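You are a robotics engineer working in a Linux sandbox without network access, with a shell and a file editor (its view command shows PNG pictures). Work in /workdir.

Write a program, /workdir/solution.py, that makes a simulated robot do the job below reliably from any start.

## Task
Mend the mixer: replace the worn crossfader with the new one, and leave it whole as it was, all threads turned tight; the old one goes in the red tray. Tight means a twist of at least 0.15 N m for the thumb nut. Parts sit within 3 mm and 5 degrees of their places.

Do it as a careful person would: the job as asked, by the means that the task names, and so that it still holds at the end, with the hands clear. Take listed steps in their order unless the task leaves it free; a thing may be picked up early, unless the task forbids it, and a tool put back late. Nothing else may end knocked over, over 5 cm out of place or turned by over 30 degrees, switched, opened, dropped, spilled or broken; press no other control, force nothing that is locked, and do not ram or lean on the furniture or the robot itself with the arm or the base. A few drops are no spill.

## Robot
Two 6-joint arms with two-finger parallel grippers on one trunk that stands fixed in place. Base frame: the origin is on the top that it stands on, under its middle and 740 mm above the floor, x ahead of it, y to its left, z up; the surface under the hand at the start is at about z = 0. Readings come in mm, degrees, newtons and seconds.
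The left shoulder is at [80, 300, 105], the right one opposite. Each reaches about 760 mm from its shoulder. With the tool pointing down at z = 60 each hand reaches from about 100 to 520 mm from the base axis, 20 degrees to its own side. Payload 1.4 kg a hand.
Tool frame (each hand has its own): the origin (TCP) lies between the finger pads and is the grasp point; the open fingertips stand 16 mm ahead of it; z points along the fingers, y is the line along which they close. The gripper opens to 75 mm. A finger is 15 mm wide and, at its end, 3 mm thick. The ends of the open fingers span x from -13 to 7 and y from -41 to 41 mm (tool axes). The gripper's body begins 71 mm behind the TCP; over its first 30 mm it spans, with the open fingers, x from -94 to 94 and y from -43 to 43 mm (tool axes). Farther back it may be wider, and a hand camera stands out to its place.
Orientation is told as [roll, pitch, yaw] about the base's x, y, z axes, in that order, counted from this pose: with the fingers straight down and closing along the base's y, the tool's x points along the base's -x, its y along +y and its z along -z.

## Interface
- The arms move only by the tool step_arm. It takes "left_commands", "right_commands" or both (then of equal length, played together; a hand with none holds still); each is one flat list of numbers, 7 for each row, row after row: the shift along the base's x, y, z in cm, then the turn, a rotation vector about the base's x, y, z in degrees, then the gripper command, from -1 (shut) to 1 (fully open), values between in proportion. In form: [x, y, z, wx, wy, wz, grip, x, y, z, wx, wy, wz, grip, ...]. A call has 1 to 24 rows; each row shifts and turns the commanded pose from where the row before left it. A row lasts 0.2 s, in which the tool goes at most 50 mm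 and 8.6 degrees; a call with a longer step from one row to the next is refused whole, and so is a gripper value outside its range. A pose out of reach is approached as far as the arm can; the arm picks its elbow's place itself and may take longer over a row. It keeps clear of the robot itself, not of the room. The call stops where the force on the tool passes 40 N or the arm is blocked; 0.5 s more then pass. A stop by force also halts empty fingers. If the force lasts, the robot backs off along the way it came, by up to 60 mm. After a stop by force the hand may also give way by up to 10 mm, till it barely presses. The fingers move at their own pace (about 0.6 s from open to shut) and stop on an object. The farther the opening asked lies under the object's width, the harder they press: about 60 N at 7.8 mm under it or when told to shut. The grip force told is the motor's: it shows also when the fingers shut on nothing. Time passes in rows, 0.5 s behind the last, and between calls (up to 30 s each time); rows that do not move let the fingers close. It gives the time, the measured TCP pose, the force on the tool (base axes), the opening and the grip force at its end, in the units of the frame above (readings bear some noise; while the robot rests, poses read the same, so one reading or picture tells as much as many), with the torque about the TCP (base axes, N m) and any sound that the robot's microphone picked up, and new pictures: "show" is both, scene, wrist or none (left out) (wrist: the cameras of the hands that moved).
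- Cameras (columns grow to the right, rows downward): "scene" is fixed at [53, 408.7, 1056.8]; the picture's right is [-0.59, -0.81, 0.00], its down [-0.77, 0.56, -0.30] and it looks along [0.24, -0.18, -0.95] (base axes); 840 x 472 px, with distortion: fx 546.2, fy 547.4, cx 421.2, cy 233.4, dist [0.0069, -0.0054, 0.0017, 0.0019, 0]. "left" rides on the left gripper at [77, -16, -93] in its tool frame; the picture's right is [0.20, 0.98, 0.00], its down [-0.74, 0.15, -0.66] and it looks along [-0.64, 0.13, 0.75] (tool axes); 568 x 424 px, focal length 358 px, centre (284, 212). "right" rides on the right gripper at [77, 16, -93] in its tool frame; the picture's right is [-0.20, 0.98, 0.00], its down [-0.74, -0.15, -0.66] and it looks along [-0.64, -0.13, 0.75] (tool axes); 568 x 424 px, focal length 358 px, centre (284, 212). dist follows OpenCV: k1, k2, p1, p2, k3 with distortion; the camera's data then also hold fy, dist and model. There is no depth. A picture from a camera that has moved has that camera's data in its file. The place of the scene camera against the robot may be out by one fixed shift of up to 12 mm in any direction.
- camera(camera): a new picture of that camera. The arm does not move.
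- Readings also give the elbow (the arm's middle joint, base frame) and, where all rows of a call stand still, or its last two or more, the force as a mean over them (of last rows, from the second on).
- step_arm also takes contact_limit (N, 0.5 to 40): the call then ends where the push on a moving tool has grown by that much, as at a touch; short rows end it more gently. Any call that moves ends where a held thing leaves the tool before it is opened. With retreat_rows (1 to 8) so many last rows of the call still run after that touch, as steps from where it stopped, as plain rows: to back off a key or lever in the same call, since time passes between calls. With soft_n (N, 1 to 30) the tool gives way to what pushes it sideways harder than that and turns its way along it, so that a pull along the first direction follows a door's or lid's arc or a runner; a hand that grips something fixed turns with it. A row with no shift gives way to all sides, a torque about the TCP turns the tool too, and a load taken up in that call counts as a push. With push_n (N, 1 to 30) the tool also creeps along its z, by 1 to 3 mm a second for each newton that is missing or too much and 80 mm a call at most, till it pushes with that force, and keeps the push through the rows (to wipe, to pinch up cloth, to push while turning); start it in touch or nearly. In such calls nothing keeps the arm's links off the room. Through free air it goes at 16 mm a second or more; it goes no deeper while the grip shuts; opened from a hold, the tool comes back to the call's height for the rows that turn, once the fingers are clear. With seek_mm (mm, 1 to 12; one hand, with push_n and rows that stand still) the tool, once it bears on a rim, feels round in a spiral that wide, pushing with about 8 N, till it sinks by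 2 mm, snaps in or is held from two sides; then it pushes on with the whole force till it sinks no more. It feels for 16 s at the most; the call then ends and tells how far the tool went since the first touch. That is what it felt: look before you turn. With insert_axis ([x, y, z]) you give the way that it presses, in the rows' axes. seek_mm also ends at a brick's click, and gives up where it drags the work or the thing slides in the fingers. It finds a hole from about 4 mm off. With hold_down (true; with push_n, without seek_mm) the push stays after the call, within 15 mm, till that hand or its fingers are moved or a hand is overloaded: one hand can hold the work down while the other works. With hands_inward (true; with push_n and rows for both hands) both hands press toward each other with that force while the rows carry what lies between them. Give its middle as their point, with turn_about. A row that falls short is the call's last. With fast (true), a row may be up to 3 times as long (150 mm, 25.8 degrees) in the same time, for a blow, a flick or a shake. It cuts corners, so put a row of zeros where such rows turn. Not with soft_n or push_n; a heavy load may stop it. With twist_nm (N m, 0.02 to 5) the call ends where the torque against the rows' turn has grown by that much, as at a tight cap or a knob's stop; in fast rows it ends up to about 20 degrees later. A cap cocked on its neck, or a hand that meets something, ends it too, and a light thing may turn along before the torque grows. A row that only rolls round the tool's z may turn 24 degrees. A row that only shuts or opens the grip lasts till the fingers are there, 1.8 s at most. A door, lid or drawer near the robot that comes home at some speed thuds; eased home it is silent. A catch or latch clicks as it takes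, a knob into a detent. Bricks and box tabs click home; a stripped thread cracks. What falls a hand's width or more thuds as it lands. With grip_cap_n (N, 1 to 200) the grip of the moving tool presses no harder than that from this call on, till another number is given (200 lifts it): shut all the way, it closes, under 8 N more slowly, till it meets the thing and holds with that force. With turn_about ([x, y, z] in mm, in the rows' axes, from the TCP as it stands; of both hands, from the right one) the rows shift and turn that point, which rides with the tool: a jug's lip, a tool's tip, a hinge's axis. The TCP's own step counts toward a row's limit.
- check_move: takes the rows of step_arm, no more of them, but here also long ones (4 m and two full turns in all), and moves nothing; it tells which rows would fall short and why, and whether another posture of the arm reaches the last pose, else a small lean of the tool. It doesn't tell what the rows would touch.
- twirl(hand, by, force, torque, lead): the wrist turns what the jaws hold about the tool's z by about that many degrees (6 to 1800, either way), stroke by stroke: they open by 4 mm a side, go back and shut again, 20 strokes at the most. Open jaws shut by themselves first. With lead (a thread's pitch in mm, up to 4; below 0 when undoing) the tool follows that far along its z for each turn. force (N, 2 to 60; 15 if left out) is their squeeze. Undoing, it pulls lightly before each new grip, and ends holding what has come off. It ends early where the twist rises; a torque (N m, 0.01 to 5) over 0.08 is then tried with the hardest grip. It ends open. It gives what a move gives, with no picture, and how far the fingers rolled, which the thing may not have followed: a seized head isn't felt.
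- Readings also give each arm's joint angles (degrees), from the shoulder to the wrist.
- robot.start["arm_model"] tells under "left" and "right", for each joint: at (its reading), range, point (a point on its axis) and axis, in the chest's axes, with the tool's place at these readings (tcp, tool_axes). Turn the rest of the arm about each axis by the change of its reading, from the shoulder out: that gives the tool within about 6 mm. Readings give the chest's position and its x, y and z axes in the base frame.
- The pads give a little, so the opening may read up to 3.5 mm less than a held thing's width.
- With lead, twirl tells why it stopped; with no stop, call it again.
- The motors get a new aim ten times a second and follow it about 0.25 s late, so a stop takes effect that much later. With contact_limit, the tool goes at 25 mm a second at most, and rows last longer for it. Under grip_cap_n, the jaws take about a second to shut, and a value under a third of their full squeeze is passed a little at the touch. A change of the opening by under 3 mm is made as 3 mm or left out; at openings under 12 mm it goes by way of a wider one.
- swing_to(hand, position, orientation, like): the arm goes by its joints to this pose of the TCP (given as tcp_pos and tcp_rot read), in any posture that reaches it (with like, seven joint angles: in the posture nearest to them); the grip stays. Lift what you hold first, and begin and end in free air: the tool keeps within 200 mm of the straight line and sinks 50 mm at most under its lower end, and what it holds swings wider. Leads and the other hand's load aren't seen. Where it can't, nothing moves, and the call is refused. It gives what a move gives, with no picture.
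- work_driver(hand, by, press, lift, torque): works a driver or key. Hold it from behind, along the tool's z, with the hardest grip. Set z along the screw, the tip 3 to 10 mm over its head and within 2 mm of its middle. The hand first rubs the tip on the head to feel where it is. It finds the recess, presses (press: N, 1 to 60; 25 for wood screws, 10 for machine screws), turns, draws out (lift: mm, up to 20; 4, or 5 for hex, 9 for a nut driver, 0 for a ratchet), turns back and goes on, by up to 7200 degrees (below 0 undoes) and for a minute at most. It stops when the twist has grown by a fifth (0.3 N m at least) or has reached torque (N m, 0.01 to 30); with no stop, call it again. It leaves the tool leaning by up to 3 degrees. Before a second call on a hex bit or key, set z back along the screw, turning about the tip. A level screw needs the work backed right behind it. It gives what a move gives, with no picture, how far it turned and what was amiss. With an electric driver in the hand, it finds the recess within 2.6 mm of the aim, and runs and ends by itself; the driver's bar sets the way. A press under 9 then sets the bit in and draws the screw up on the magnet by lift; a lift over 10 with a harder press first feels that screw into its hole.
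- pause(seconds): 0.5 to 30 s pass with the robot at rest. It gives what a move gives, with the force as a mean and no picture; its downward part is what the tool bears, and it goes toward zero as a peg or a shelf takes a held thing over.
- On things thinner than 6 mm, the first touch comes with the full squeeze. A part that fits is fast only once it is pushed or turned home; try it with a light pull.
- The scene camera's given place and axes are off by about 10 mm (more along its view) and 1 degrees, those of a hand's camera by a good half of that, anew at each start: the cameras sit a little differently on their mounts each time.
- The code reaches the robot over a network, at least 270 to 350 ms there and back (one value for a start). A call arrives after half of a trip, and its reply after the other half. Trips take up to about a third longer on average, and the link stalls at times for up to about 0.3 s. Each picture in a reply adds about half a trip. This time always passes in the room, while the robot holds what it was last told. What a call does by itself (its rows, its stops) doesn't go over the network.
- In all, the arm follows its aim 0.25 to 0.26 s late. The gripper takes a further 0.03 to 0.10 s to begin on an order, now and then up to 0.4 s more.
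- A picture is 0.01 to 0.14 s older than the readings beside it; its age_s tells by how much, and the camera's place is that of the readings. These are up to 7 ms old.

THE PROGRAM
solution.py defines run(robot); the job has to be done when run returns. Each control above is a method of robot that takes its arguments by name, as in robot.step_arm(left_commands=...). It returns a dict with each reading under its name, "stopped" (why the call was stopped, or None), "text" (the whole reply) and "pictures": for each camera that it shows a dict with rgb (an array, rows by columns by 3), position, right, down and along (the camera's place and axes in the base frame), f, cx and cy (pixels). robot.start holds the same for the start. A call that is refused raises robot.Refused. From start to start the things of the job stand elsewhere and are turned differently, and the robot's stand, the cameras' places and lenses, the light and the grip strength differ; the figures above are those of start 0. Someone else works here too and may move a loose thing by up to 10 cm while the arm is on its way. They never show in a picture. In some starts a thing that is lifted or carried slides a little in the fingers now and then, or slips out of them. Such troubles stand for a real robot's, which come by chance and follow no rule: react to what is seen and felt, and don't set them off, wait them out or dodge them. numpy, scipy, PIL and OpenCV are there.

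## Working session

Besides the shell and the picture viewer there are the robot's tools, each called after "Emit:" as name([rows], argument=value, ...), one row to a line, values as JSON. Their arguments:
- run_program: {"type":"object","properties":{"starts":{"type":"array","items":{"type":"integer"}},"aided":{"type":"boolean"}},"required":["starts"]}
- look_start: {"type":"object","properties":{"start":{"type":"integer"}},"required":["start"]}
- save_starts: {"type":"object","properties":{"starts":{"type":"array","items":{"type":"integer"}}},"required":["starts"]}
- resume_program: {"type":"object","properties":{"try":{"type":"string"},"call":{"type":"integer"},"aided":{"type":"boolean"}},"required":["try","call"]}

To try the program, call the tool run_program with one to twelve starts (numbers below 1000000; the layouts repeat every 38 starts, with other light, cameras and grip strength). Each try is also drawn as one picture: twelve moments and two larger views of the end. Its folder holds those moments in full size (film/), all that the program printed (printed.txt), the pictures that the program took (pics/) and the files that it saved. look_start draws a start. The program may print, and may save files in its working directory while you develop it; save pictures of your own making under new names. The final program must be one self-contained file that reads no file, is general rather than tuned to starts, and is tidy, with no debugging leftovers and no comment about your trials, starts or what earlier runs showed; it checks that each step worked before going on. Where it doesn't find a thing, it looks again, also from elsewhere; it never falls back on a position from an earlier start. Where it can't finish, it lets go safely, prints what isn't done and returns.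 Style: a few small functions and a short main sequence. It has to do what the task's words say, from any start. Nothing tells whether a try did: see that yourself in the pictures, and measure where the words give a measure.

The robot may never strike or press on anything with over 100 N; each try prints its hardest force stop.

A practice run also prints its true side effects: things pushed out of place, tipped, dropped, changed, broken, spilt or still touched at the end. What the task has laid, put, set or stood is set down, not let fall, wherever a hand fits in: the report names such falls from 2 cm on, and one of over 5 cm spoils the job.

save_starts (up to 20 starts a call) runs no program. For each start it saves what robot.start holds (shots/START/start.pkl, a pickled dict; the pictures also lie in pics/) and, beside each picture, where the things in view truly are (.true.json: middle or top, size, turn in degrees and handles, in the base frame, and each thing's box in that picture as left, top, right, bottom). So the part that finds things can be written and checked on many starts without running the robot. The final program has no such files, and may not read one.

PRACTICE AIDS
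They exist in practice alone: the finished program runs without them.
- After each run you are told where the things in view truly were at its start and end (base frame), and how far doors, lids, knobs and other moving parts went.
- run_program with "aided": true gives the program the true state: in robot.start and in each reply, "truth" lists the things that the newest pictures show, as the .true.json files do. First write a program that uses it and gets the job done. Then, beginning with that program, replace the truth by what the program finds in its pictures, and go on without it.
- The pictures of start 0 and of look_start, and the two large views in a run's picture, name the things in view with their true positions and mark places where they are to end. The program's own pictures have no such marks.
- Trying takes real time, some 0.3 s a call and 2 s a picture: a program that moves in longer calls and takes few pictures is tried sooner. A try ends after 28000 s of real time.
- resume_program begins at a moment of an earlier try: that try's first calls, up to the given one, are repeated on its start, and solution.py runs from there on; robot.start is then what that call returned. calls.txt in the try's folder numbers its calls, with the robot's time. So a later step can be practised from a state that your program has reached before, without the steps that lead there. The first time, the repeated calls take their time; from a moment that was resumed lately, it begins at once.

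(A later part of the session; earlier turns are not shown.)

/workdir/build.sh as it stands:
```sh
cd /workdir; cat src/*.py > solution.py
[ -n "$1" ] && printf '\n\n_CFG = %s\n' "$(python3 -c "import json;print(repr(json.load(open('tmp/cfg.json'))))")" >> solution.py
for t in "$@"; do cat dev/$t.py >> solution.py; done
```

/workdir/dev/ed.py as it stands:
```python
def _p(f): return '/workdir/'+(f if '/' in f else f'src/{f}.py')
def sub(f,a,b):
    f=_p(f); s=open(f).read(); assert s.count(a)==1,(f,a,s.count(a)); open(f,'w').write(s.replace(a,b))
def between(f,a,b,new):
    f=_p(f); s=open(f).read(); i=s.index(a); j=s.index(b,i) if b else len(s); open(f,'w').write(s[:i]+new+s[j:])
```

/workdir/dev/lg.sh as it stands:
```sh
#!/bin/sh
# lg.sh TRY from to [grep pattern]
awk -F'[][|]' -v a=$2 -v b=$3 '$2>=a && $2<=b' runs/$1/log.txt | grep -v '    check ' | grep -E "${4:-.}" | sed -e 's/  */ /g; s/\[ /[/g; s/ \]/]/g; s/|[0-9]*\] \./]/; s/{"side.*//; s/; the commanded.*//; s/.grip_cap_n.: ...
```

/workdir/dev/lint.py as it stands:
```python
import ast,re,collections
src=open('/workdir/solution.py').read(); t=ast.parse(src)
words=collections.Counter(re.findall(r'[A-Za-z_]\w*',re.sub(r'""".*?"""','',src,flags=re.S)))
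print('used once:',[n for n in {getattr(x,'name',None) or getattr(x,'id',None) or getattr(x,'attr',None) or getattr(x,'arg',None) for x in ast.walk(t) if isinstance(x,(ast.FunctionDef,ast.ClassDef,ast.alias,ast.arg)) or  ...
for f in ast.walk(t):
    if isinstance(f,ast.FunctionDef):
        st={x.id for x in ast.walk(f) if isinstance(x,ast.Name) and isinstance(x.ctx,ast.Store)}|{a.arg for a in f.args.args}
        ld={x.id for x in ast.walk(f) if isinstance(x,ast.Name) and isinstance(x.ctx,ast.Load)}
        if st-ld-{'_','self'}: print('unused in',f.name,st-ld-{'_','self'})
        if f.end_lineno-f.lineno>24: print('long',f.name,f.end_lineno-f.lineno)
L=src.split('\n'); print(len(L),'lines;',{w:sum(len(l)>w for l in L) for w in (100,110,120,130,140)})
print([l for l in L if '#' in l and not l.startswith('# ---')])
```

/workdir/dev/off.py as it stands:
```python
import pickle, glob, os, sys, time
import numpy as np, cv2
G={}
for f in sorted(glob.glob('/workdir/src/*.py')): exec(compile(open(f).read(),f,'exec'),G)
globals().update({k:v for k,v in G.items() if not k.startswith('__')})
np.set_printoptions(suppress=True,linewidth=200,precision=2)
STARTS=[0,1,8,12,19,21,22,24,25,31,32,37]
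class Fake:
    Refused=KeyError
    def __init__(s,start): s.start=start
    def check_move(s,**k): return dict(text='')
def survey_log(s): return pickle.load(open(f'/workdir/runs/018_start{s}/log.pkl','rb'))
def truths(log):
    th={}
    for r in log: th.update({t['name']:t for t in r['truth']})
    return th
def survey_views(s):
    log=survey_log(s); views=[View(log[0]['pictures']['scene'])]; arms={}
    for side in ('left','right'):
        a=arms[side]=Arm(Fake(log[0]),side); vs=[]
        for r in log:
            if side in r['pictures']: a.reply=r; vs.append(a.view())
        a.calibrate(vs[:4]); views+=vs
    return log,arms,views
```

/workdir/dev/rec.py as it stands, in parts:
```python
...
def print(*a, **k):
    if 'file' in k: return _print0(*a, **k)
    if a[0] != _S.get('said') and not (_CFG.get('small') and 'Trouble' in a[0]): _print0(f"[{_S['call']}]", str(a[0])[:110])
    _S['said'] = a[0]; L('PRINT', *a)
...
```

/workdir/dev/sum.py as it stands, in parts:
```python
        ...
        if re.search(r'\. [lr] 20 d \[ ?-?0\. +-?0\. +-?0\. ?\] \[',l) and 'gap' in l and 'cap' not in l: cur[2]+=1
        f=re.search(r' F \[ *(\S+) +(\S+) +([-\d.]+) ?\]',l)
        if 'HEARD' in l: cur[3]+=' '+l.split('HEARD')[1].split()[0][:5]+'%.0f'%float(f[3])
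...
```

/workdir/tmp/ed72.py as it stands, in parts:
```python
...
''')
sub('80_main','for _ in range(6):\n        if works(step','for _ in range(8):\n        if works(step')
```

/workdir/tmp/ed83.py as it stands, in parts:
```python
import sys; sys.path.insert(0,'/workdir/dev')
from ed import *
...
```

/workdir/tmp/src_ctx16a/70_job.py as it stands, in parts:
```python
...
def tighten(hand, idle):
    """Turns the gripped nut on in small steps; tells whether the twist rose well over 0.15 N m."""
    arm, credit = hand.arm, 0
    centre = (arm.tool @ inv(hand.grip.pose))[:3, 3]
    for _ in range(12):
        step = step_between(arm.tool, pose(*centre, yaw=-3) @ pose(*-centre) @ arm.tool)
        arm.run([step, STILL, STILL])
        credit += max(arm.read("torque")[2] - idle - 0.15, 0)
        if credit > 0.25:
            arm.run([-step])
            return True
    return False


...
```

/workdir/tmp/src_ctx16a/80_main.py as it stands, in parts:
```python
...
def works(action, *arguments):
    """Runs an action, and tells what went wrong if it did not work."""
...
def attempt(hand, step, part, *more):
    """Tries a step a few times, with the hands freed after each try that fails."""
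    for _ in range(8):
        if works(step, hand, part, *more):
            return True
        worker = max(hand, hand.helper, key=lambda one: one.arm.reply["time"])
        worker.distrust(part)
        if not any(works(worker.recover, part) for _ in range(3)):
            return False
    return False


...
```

View /workdir/tmp/o.png

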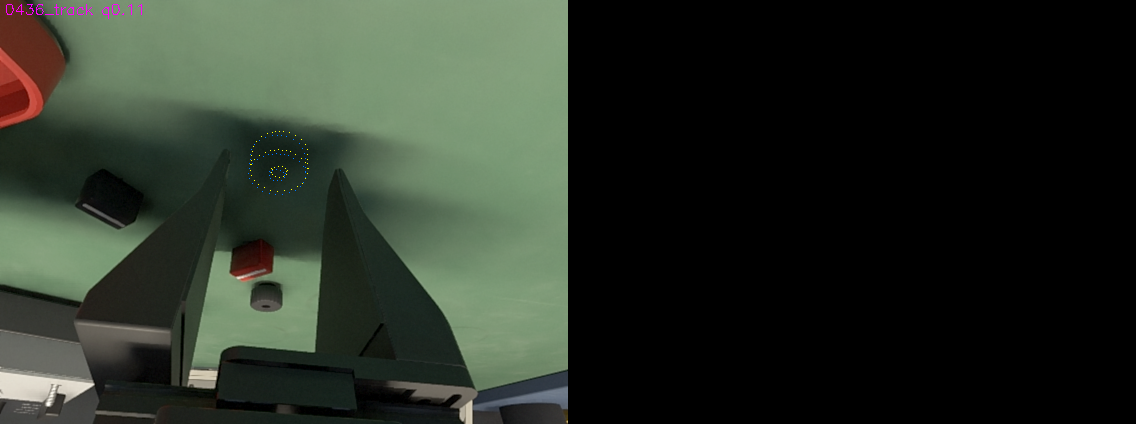

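```bash
cd /workdir && grep -E '^\[(448|672|689|715)\]' runs/048_start335/log.txt | cut -c1-420; W=200 sh dev/lg.sh 048_start335 668 672;  W=200 sh dev/lg.sh 048_start335 727 745; cat src/40_arm.py
```

```text
[668|300] plan new crossfader w23.5 lean42 to [-110.5 -165.5 10.] roll -14->-84
[670] r 23 d [1.5 60.7 -66.6] [-2. 13.8 -1.8] -> [21.9 -126.6 83.9] [14. -0.7 107.] gap 40.9 F [0. -0.2 0.1] Tz -0.01 PIC 
[670|401] find new crossfader 1 (array([10.5, -149.4, 18.9]), -73, np.float64(-0.0))
[670|401] locate new crossfader at [10.5 -149.4 18.9] up [0. -1. -0.] hd -73 truth []
[671] r 13 d [3.6 -0.2 -25.3] [-0.7 -0.2 -0.] -> [25.9 -126.5 58.7] [14.1 0. 107.1] gap 40.9 F [-0.6 0. 0.1] Tz 0.03 PIC 
[671|406] track new crossfader True q=0.47 moved [-1.3 2.1 -5. -0.3 -0.1 -0.1] miss [-16.7 -20.8 -44.8]
[672] r 13 d [-7.4 0.1 -29.4] [-0.4 -0.1 -0.2] -> [20.7 -125.4 35.6] [14.1 0.1 106.9] gap 40.9 F [0.1 -0.5 2.1] Tz 0.0 PIC [('right hand out of reach, approached as far as the arm can', "row 3 (row 3:
[672|408] PRINT Trouble: a pose is out of reach.
[727|516] plan new crossfader w23.5 lean65 to [-280. 29. 10.] roll 12->-40
[729] r 20 d [-7.7 57.6 -67.] [14.2 -15.6 -0.5] -> [13.8 -130.3 84.4] [-19. -8.7 109.5] gap 40.9 F [0.1 0.1 0.1] Tz 0.01 PIC 
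[729|540] find new crossfader 1 (array([12.6, -150.3, 18.6]), -73, np.float64(-0.0))
[729|540] locate new crossfader at [12.6 -150.3 18.6] up [-0. -1. -0.] hd -73 truth []
[730] r 13 d [-6.7 -10. -27.4] [-0.4 -0.4 0.2] -> [6.4 -140. 57.9] [-19.1 -8.1 109.5] gap 40.9 F [1. -0.2 0.5] Tz 0.01 PIC 
[730|544] track new crossfader True q=0.77 moved [-1.2 0.8 -1.3 -0.6 -0.2 -0.1] miss [5. -9.4 -40.6]
[731] r 13 d [6.2 6.5 -25.5] [-0.5 -0.2 0.1] -> [12.6 -133.7 31.7] [-19.2 -7.5 109.8] gap 40.9 F [-0.6 -0.1 0.] Tz 0.02 PIC 
[731|548] track new crossfader True q=0.63 moved [-0.1 2.9 -1.9 -0.6 -0.2 -0.5] miss [-1.2 -12.8 -16.3]
[732] r 11 d [0.2 3.2 -1.5] [-0.6 -0.2 -0.7] -> [12.7 -130.6 29.9] [-19.2 -7. 109.1] gap 40.9 F [0. -0.1 -0.2] Tz 0.01 PIC 
[732|551] track new crossfader True q=0.63 moved [-0.4 1.3 -0.5 -0.6 -0.2 -0.5] miss [-1.7 -14.5 -15.]
[733] r 11 d [-0.3 1.6 -0.3] [-0.7 -0.1 -0.6] -> [13. -129.3 29.7] [-19.1 -6.2 108.5] gap 40.9 F [0.1 -0.4 0.1] Tz -0.01 PIC 
[733|555] track new crossfader True q=0.60 moved [0.1 -0.2 0.1 -0.3 -0.1 -0.1] miss [-1.9 -16. -14.6]
[734] r 1 d [0. 0. 0.] [0. 0. 0.] -> [13.5 -128.5 33.6] [-19.4 -6.2 108.7] gap 21.6 F [0.2 0.2 2.1] Tz 0.02 {cap200} 
[735] r 5 d [-0.1 0.3 44.9] [0. 0. 0.] -> [14.2 -129. 72.8] [-19.5 -5.9 108.7] gap 21.6 F [0.7 0.2 -1.2] Tz 0.04 
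[736|558] plan new crossfader w23.5 lean65 to [-280. 29. 10.] roll 13->-40
[738] r 24 d [-262. 113.5 85.5] [3.2 17.7 65.2] -> [-248.3 -18.6 160.7] [-13.8 -8.1 174.4] gap 21.6 F [0.8 -0.2 0.] Tz -0.04 
[739] r 16 d [-46.8 48.6 -80.5] [5.1 -0.6 7.5] -> [-296. 32.2 77.3] [-18.9 -7.5 -177.5] gap 21.3 F [-1.8 1.2 0.3] Tz -0.01 PIC 
[739|569] inspect new crossfader q=0.19 moved [-0.1 2.1 -6.2 -0. 2.8 0.9]
[740] r 12 d [1.4 2.8 -34.3] [0.3 0.3 0.1] -> [-294.3 35.8 47.2] [-19.7 -7.9 -177.3] gap 21.3 F [1.5 -1.3 -0.2] Tz 0.01 
[741] r 1 d [0. 0. -5.] [0. 0. 0.] -> [-294.5 35.7 47.] [-19.7 -7.9 -177.3] gap 21.3 F [-1.1 0.6 3.] Tz 0.02 
[742] r 1 d [0. 0. -5.] [0. 0. 0.] -> [-294.4 35.5 46.] [-20.3 -7.5 -177.3] gap 21.3 F [-3.4 0. 4.2] Tz -0.04 
[743] r 1 d [-0.1 -0.3 5.8] [0.6 -0.4 -0.1] -> [-294.1 35.7 46.5] [-20.4 -7.4 -177.3] gap 21.3 F [0. -0.4 1.] Tz -0.03 
[744] r 1 d [0. 0. 0.] [0. 0. 0.] -> [-294.3 35.1 42.1] [-20.4 -7.5 -177.2] gap 41.2 F [-0.2 -0.6 -0.2] Tz -0.01 
[745] r 6 d [0.1 -0.1 50.] [0. 0. 0.] -> [-294.9 35.5 88.5] [-20.3 -7.4 -177.2] gap 41.2 F [1.3 -0.3 -1.5] Tz -0.01 PIC 
[745|579] find new crossfader 1 (array([-278.3, 27.7, 30.4]), 0, np.float64(0.0))
[745|579] locate new crossfader at [-278.3 27.7 30.4] up [0. -1. 0.] hd 0 truth []


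# ---------------------------------------------------------------- the arms

SHOULDER, UPPER_ARM, FOREARM, WRIST_LINK, HAND = (20, 0, 105), 264, 252.2, 75, (44, 0, 164)
SHAKE = np.array([-0.5, 0.5, -0.5, 1, -1, -1])
MAST, STILL = np.array([-40, -5]), np.zeros(6)
FELL_SHORT = "a pose is out of reach"


class Arm:
    """An arm's reach, readings and moves. A posture lists its joints' angles from the base out."""

    def __init__(self, robot, side):
        self.robot, self.side, self.reply, self.opening, self.sounds = robot, side, robot.start, 75, ""
        foot = np.add(robot.start["arm_model"][side]["point"][0], robot.start["chest position"])
        self.base = pose(*foot[:2])
        self.inward = -np.sign(foot[1])
        swing = sorted((173 * self.inward, -148 * self.inward))
        self.limits = np.array([swing, (-88, 118), (10, 161), (-74, 101.5), (-88, 88), (-118, 118)]).T
        self.mount = inv(self.tool) @ camera_pose(robot.start["pictures"][side])
        self.aim, self.droop, self.residue, self.hitch = self.tool, STILL, STILL, None

    def read(self, name):
        return self.reply[f"{self.side}_{name}"]

    @property
    def tool(self):
        return pose(*self.read("tcp_pos"), *self.read("tcp_rot")) @ DOWN

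    def tool_at(self, posture):
        swing, shoulder, elbow, wrist, sway, roll = posture
        return (self.base @ pose(yaw=swing) @ pose(*SHOULDER, pitch=shoulder) @ pose(z=UPPER_ARM, pitch=elbow)
                @ pose(z=FOREARM, pitch=wrist) @ pose(z=WRIST_LINK, roll=sway) @ pose(yaw=roll) @ pose(*HAND))

    def posture(self, tools):
        wrists = inv(self.base) @ np.asarray(tools) @ inv(pose(*HAND))
        x, y, z = np.moveaxis(wrists[..., :3, 3], -1, 0)
        swing = np.arctan2(y, x)
        cos, sin = np.cos(swing)[..., None], np.sin(swing)[..., None]
        outward = cos * wrists[..., 0, :3] + sin * wrists[..., 1, :3]
        across = cos * wrists[..., 1, :3] - sin * wrists[..., 0, :3]
        pitch = np.arctan2(outward[..., 2], wrists[..., 2, 2]) % (2 * np.pi)
        far = np.hypot(x, y) - SHOULDER[0] - WRIST_LINK * np.sin(pitch)
        high = z - SHOULDER[2] - WRIST_LINK * np.cos(pitch)
        stretch = (far ** 2 + high ** 2 - UPPER_ARM ** 2 - FOREARM ** 2) / (2 * UPPER_ARM * FOREARM)
        elbow = np.arccos(np.clip(stretch, -1, 1))
        shoulder = np.arctan2(far, high) - np.arctan2(FOREARM * np.sin(elbow), UPPER_ARM + FOREARM * np.cos(elbow))
        sway, roll = np.arcsin(np.clip(-across[..., 2], -1, 1)), np.arctan2(across[..., 0], across[..., 1])
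        return np.degrees(np.stack([swing, shoulder, elbow, pitch - shoulder - elbow, sway, roll], -1))

    def slack(self, tools):
        """How many degrees the joints have to spare at these poses; below 0 they are out of reach."""
        posture = self.posture(tools)
        return np.minimum(posture - self.limits[0], self.limits[1] - posture).min(-1)

    def off_mast(self, tools):
        """How far the forearm stays from the camera's mast at these poses."""
        wrists = (tools @ inv(pose(*HAND)))[..., :3, 3]
        wrists, mast = ((points[..., :2] - self.base[:2, 3]) @ (1, 1j) for points in (wrists, MAST))
        return np.abs(mast - wrists * np.clip((mast / wrists).real, 0, 1))

    def commands(self, steps):
        rows = [np.r_[step[:3] / 10, step[3:], self.opening / 37.5 - 1] for step in steps]
        return {f"{self.side}_commands": np.ravel(rows).tolist()}

    def reaches(self, path, onward=()):
        """Whether the rest of the robot lets the arm follow a path and go on through a few more poses."""
        picks = np.unique(np.linspace(0, len(path) - 1, 24 - len(onward)).round().astype(int))
        steps = steps_along([self.tool, *np.array(path)[picks], *onward])
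        try:
            return "would meet" not in self.robot.check_move(**self.commands(steps))["text"]
        except self.robot.Refused:
            return True

    def play(self, steps, look=False, **options):
        """Runs steps of shift and turn; tells whether they ran to their end.

        Rows count in tenths of a mm and of a degree, so what rounding leaves over is carried on.
        """
        sums = self.residue + np.cumsum(steps, 0)
        steps, self.residue = np.diff(sums.round(1), axis=0, prepend=0), sums[-1] - sums[-1].round(1)
        for first in range(0, len(steps), 24):
            part, show = steps[first:first + 24], "wrist" if look and first + 24 >= len(steps) else "none"
            try:
                self.reply = self.robot.step_arm(**self.commands(part), show=show, **options)
            except self.robot.Refused as refusal:
                raise Trouble(f"a move was refused ({refusal})")
            self.sounds += str(self.reply.get("heard"))
            self.hitch = self.reply["stopped"] or ("out of reach" in self.reply["text"] and FELL_SHORT)
            self.aim = self.tool if self.hitch else reduce(stepped, part, self.aim)
            if self.hitch:
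                return False
        return True

    def run(self, steps, look=False, **options):
        if not self.play(steps, look, **options):
            raise Trouble(self.hitch)

    def relax(self, lower=0):
        """Takes the aim back to where the tool is, or a little lower, so that it hardly presses."""
        self.play(split(step_between(self.aim, pose(z=-lower) @ stepped(self.tool, self.droop)), 8))

    def free_joints(self):
        """Takes a joint that is stuck at its end off it, by one small turn about the fingertips."""
        if self.slack(self.aim) < 0.5:
            turns = 5 * np.r_[np.eye(6)[3:], -np.eye(6)[3:]]
            self.play([max(turns, key=lambda turn: self.slack(stepped(self.aim, turn)))])

    def aims(self, postures):
        return [self.tool_at(posture) for posture in np.clip(postures, self.limits[0] + 0.5, self.limits[1] - 0.5)]

    def follow(self, path, look=False, settle=False, pace=35):
        """Moves through poses; settle ends with a fading shake, which takes the joints' friction out."""
        postures = self.posture(path) + self.posture(self.aim) - self.posture(self.tool)
        steps = [row for step in steps_along([self.aim, *self.aims(postures)]) for row in split(step, pace)]
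        if settle:
            shares = np.r_[0, np.linspace(1, 0, 9) * (-1) ** np.arange(9)]
            steps += steps_along(self.aims(postures[-1] + np.outer(shares, SHAKE)))
        self.run(steps + [STILL] * look, look)
        if settle:
            self.droop = step_between(self.tool, self.aim)

    def rise(self, height, pace=6):
        """Moves the aim up or down; tells how far the tool followed."""
        before = self.tool[2, 3]
        self.run(split(np.r_[0, 0, height, 0, 0, 0], pace))
        return self.tool[2, 3] - before

    def set_opening(self, opening, **options):
        self.opening = min(opening, 75)
        self.play([STILL], **options)

    def swept(self, start, goal):
        """The poses on the way from one pose to another when all joints turn evenly."""
        first, last = self.posture([start, goal])
        count = int(np.abs(last - first).max() / 5) + 2
        return [self.tool_at(posture) for posture in np.linspace(first, last, count)[1:]]

    def bearing(self, point):
        x, y, _ = apply(inv(self.base), point)
        return np.degrees(np.arctan2(y, x)), np.hypot(x, y)

    def lookout(self, swing, radius=120):
        """A high pose near the arm's foot, with the camera looking outward."""
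        return self.base @ pose(yaw=np.clip(swing, *self.limits[:, 0] * 0.95)) @ pose(radius, 0, 150) @ DOWN

    def scan(self, swings):
        """The views from lookouts at these swings toward the other arm."""
        views = []
        for swing in swings:
            self.follow(self.swept(self.tool, self.lookout(swing * self.inward)), look=True)
            views.append(self.view())
        return views

    def view(self):
        if self.side not in self.reply["pictures"]:
            self.play([STILL], look=True)
        hand = fingers(self.read("finger_gap")) + PALM
        return View(self.reply["pictures"][self.side], self.tool @ self.mount, [(hand, self.tool)])

    def calibrate(self, views):
        """Corrects the camera's mount by the open fingers, which stand out in the mean of these views."""
        mean = View({**self.robot.start["pictures"][self.side], "rgb": np.mean([v.rgb for v in views], 0)}, self.mount)
        spread = (5, 5, 5, 0.3, 0.3, 0.3)
        trials = [fit(mean, fingers(75), pose(4 * k, 0, -5 * k), spread, search=30) for k in (-1, 0, 1)]
        self.mount = inv(max(trials, key=lambda trial: trial[1])[0]) @ self.mount
        for view in views:
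            view.camera = view.hand[0][1] @ self.mount


def split(step, pace):
    count = int(max(norm(step[:3]) / pace, norm(step[3:]) / 8)) + 1
    return [step / count] * count
```

```bash
cd /workdir && python3 - <<'E'
import sys; sys.path.insert(0,'/workdir/dev')
from off import *
import re
for l in open('/workdir/runs/048_start334/log.txt'):
    f=re.search(r' F \[ *(\S+) +(\S+) +([-\d.]+) ?\]',l)
    if f and np.hypot(float(f[1]),float(f[2]))>6: print(re.sub(' +',' ',l)[:170].rstrip())
    if 'STEP' in l: print(l.rstrip())
E
cat tmp/q3a.txt
```

```text
[26|101] STEP 0 stand_up new crossfader {"side": "left", "tcp": [190.6, 173.9, 150.4]}
[102|231] STEP 1 pull_off left cap {"side": "left", "tcp": [245.4, 317.7, 85.8]}
[117|266] . l 1 d [0. 0. 8.] [-0.6 -1. -0.1] -> [319. 110.4 86.4] [ -0.5 -2.3 -126.8] gap 13.5 F [ 4.8 -3.8 -18.6] Tz 0.05
[134|291] STEP 2 pull_off right cap {"side": "left", "tcp": [422.0, 240.4, 62.6]}
[161|346] STEP 3 pull_off red cap {"side": "left", "tcp": [180.7, -61.6, 68.3]}
[190|400] STEP 4 unscrew left nut {"side": "left", "tcp": [478.4, 278.7, 57.9]}
[247|636] . l 1 d [ 0. 0. -5.] [0.5 0.2 0. ] -> [ 234.4 -118.1 26.1] [ -0.3 -10.2 -15. ] gap 23.1 F [-2.9 5.7 2.5] Tz -0.02
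[252|640] STEP 5 unscrew right nut {"side": "left", "tcp": [235.5, -118.2, 72.5]}
[317|900] STEP 6 lift_off face plate {"side": "left", "tcp": [482.8, 205.5, 62.8]}
[347|964] STEP 7 scrap worn crossfader {"side": "left", "tcp": [383.8, 580.5, 60.5]}
[362|1004] . l 1 d [0. 0. 8.] [-0.5 -0.7 0.1] -> [236.6 124.1 71.2] [ -1.4 -2.3 -125.9] gap 19.1 F [ 5.4 -4.4 -16.4] Tz 0.0
[376|1028] STEP 8 press_on new crossfader {"side": "left", "tcp": [382.0, 371.9, 70.6]}
[407|1096] STEP 9 lay_on face plate {"side": "left", "tcp": [238.7, 126.4, 103.7]}
[435|1178] . l 10 d [ 0. 0. -29.] [0. 0. 0.] -> [325.7 176.2 78. ] [ -1.9 -1.4 -36.2] gap 11.6 F [ 6.7 -3. 10. ] Tz 0.02
[438|1183] STEP 10 screw_on left nut {"side": "left", "tcp": [321.7, 175.0, 123.8]}
[448|1201] . l 1 d [ 0. 0. -5.] [0.2 0.1 0. ] -> [ 236. -119.7 35.8] [ -0.1 -10.2 -14.4] gap 41.6 F [-2.3 5.6 -1. ] Tz 0.02
[525|1485] STEP 11 screw_on right nut {"side": "left", "tcp": [275.5, 202.8, 130.3]}
[613|1793] STEP 12 press_on left cap {"side": "left", "tcp": [169.5, 65.1, 135.2]}
[653|1872] . l 1 d [ 0. 0. -5.] [0.3 0.4 0. ] -> [312.9 113.6 83.5] [ 1.7 -1.8 -126.2] gap 13.5 F [-5.9 -1.5 16.9] Tz 0.03
[659|1881] STEP 13 press_on right cap {"side": "left", "tcp": [313.5, 113.2, 131.9]}
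[702|1967] STEP 14 press_on red cap {"side": "left", "tcp": [271.2, 55.5, 131.9]}
```

```bash
cd /workdir && sed -i 's/    for _ in range(8):\n        if works(step/X/' src/80_main.py && python3 - <<'E'
import sys; sys.path.insert(0,'/workdir/dev')
from ed import *
sub('80_main','''    for _ in range(8):
        if works(step''','''    for _ in range(12):
        if works(step''')
E
rm -rf runs/04[678]*/pics runs/047*/fits; du -sh runs; cat tmp/q3a.txt; pgrep -f q3.py; df -h /workdir | tail -1; free -m
```

```text
3.6G	runs
6503
/dev/vda        252G  5.2G   76G   7% /
               total        used        free      shared  buff/cache   available
Mem:            3984         431        3134          13         665        3553
Swap:              0           0           0
```

```bash
cd /workdir && sleep 420; cat tmp/q3a.txt; pgrep -f q3.py; cat dev/ck.py | head -30; cat src/55_bench.py
```

```text
6503
"""ck.py [last=N] TRY:STEP ... : sets up resumes; prints call numbers"""
import sys,json,re
cfg=dict(resume=[])
for a in sys.argv[1:]:
    if '=' in a: cfg[a.split('=')[0]]=int(a.split('=')[1]); continue
    t,k=a.split(':')
    l=next(l for l in open(f'/workdir/runs/{t}/log.txt') if f'] STEP {k} ' in l)
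    cfg['resume'].append({'try':t,'step':int(k),**json.loads(l[l.index('{'):])}); print(t,'call',l[1:l.index('|')],l[:l.index('{')])
json.dump(cfg,open('/workdir/tmp/cfg.json','w'))


# ---------------------------------------------------------------- room on the bench

class Site(namedtuple("Site", "places bonus host grips", defaults=[()])):
    """Places to choose from, in the frame of the thing that hosts them, if any; and grips, if not the usual ones."""

    @property
    def frame(self):
        return self.host.place if self.host else UPRIGHT

    def thinned(self, most):
        if len(self.places) <= most:
            return self
        kept = np.random.default_rng(0).permutation(len(self.places))[:most]
        return self._replace(places=self.places[kept], bonus=self.bonus[kept])


def robot_parts(arm, other):
    """What one arm has to keep clear of: first its own foot, then the camera's mast and the other arm at rest."""
    mast = [Thing("mast", size, place=pose(*MAST)) for size in ((100, 100, 70), (50, 50, 800))]
    foot = Thing("foot", (80, 80, 135), place=arm.base)
    return [foot, *mast, Thing("arm", (260, 120, 600), place=other.base @ pose(70))]


class Bench:
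    """Where the mat is free, and how far points are from what is known or may be in the way."""
    CORNER, CELL, COUNT = np.array([-600, -900]), 5, 360

    def __init__(self, views, things, fixtures):
        self.things, self.fixtures = things, fixtures
        known = [(thing.shape, thing.place) for thing in things]
        across, along = np.meshgrid(*[np.arange(self.COUNT) * self.CELL] * 2)
        self.cells = np.dstack([across + self.CORNER[0], along + self.CORNER[1], 0 * across])
        tally = np.zeros(across.shape)
        for view in views:
            ahead = apply(inv(view.camera), self.cells)[..., 2] > 0
            away = norm(self.cells[..., :2] - view.camera[:2, 3], axis=-1)
            weight = 1 / (1 + (away / 250) ** 4) if view.hand else 0.04
            votes = np.maximum(view.votes(MAT, known), view.deep_shadow - np.float32(1))
            tally += ahead * weight * view.overhead(votes, pose(*self.CORNER), self.CELL, self.COUNT)
        under_part = np.min([thing.distance(self.cells) for thing in things if thing.seat is not None], 0) < 45
        mat = (cv2.medianBlur((tally > 0.05).astype(np.uint8), 3) > 0) | under_part
        beside = self.room(self.cells[..., None, :])
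        hidden = (beside < 50) | (fixtures[0].distance(self.cells) < 85) | ((beside < 150) & (tally > -0.05))
        self.mat, self.open = self.depth(mat), self.depth(mat | hidden)

    def depth(self, region):
        """How far each cell lies inside a region; below 0 outside it."""
        inside, outside = (cv2.distanceTransform(part.astype(np.uint8), cv2.DIST_L2, 5) for part in (region, ~region))
        return (inside - outside) * self.CELL

    def least(self, chart, points):
        cells = np.clip((points[..., :2] - self.CORNER) / self.CELL + 0.5, 0, self.COUNT - 1).astype(int)
        return chart[cells[..., 1], cells[..., 0]].min(-1)

    def room(self, points, skipped=()):
        things = [thing for thing in self.things + self.fixtures if thing not in skipped]
        return np.min([thing.distance(points).min(-1) for thing in things], 0)

    def comfort(self, points, skipped=()):
        """Up to 25 for sets of points well clear of everything; below 0 where they may touch."""
        room = np.minimum(self.room(points, skipped) - 5, 25)
        trust = np.interp(self.least(self.open, points), (-30, 30), (0, 1))
        return np.minimum(room, 5) + np.clip(room - 5, 0, 20) * trust

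    def under(self, thing):
        """The known thing that a thing lies or leans on, or None."""
        points = (thing.middle + 0.8 * (apply(thing.place, thing.points) - thing.middle)) * (1, 1, 0)
        hosts = [other for other in self.things
                 if other is not thing and not other.small and other.size[1] >= thing.size[1]]
        return next((other for other in hosts if other.distance(points + (0, 0, other.middle[2])).min() < -2), None)

    def spots(self, thing, rest, base, near, skipped):
        """The places on the mat around an arm's base at which a thing would lie well, best near a point.

        There is little room for the hand beside the mast and the arm's foot, and for a broad thing to pass the mast.
        """
        cells = self.cells[::4, ::4][self.mat[::4, ::4] > thing.size.min() / 2 + 12]
        cells = cells[norm(cells - base[:3, 3], axis=1) < 480 + thing.size.max() / 3]
        places = np.tile([pose(yaw=yaw) @ rest for yaw in range(0, 360, 15)], (len(cells), 1, 1, 1))
        places[..., :3, 3] += cells[:, None]
        places = places[self.least(self.mat, apply(places, thing.points)) > 0]
        points = apply(places, thing.points)
        margin = np.minimum(self.least(self.mat, points), self.room(points, [thing, skipped]) - 10)
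        offsets = (places[:, :2, 3] - base[:2, 3]) @ (1, 1j)
        swings = np.abs(np.angle(offsets / ((near[:2] - base[:2, 3]) @ (1, 1j)), deg=True))
        handy = np.interp(np.abs(offsets), (130, 230, 390, 480), (-35, 10, 10, 1))
        handy -= np.interp(swings, (50, 180), (0, 25))
        handy -= np.interp(norm(places[:, :2, 3] - MAST, axis=1) + thing.size[0] / 2, (170, 220, 260), (40, 6, 0))
        handy -= np.interp(places[:, 0, 3], (0, 100), (thing.size[1] / 2, 0))
        bonus = np.interp(margin, (0, 10, 35), (-30, 10, 35)) + handy - 0.03 * norm(places[:, :2, 3] - near[:2], axis=1)
        return Site(places[margin > 0], bonus[margin > 0], None)
```

```bash
cd /workdir && pkill -f q3.py; cat tmp/q3a.txt; python3 dev/ck.py cap=4800; sh build.sh rec; python3 dev/lint.py; cat tmp/cfg.json
```

```text
used once: ['pickle', '__add__', '__getattr__', 'os', 'json', 'numpy', 'traceback']
long render 26
unused in patch {'rest'}
2128 lines; {100: 216, 110: 101, 120: 22, 130: 20, 140: 16}
[]
{"resume": [], "cap": 4800}
```

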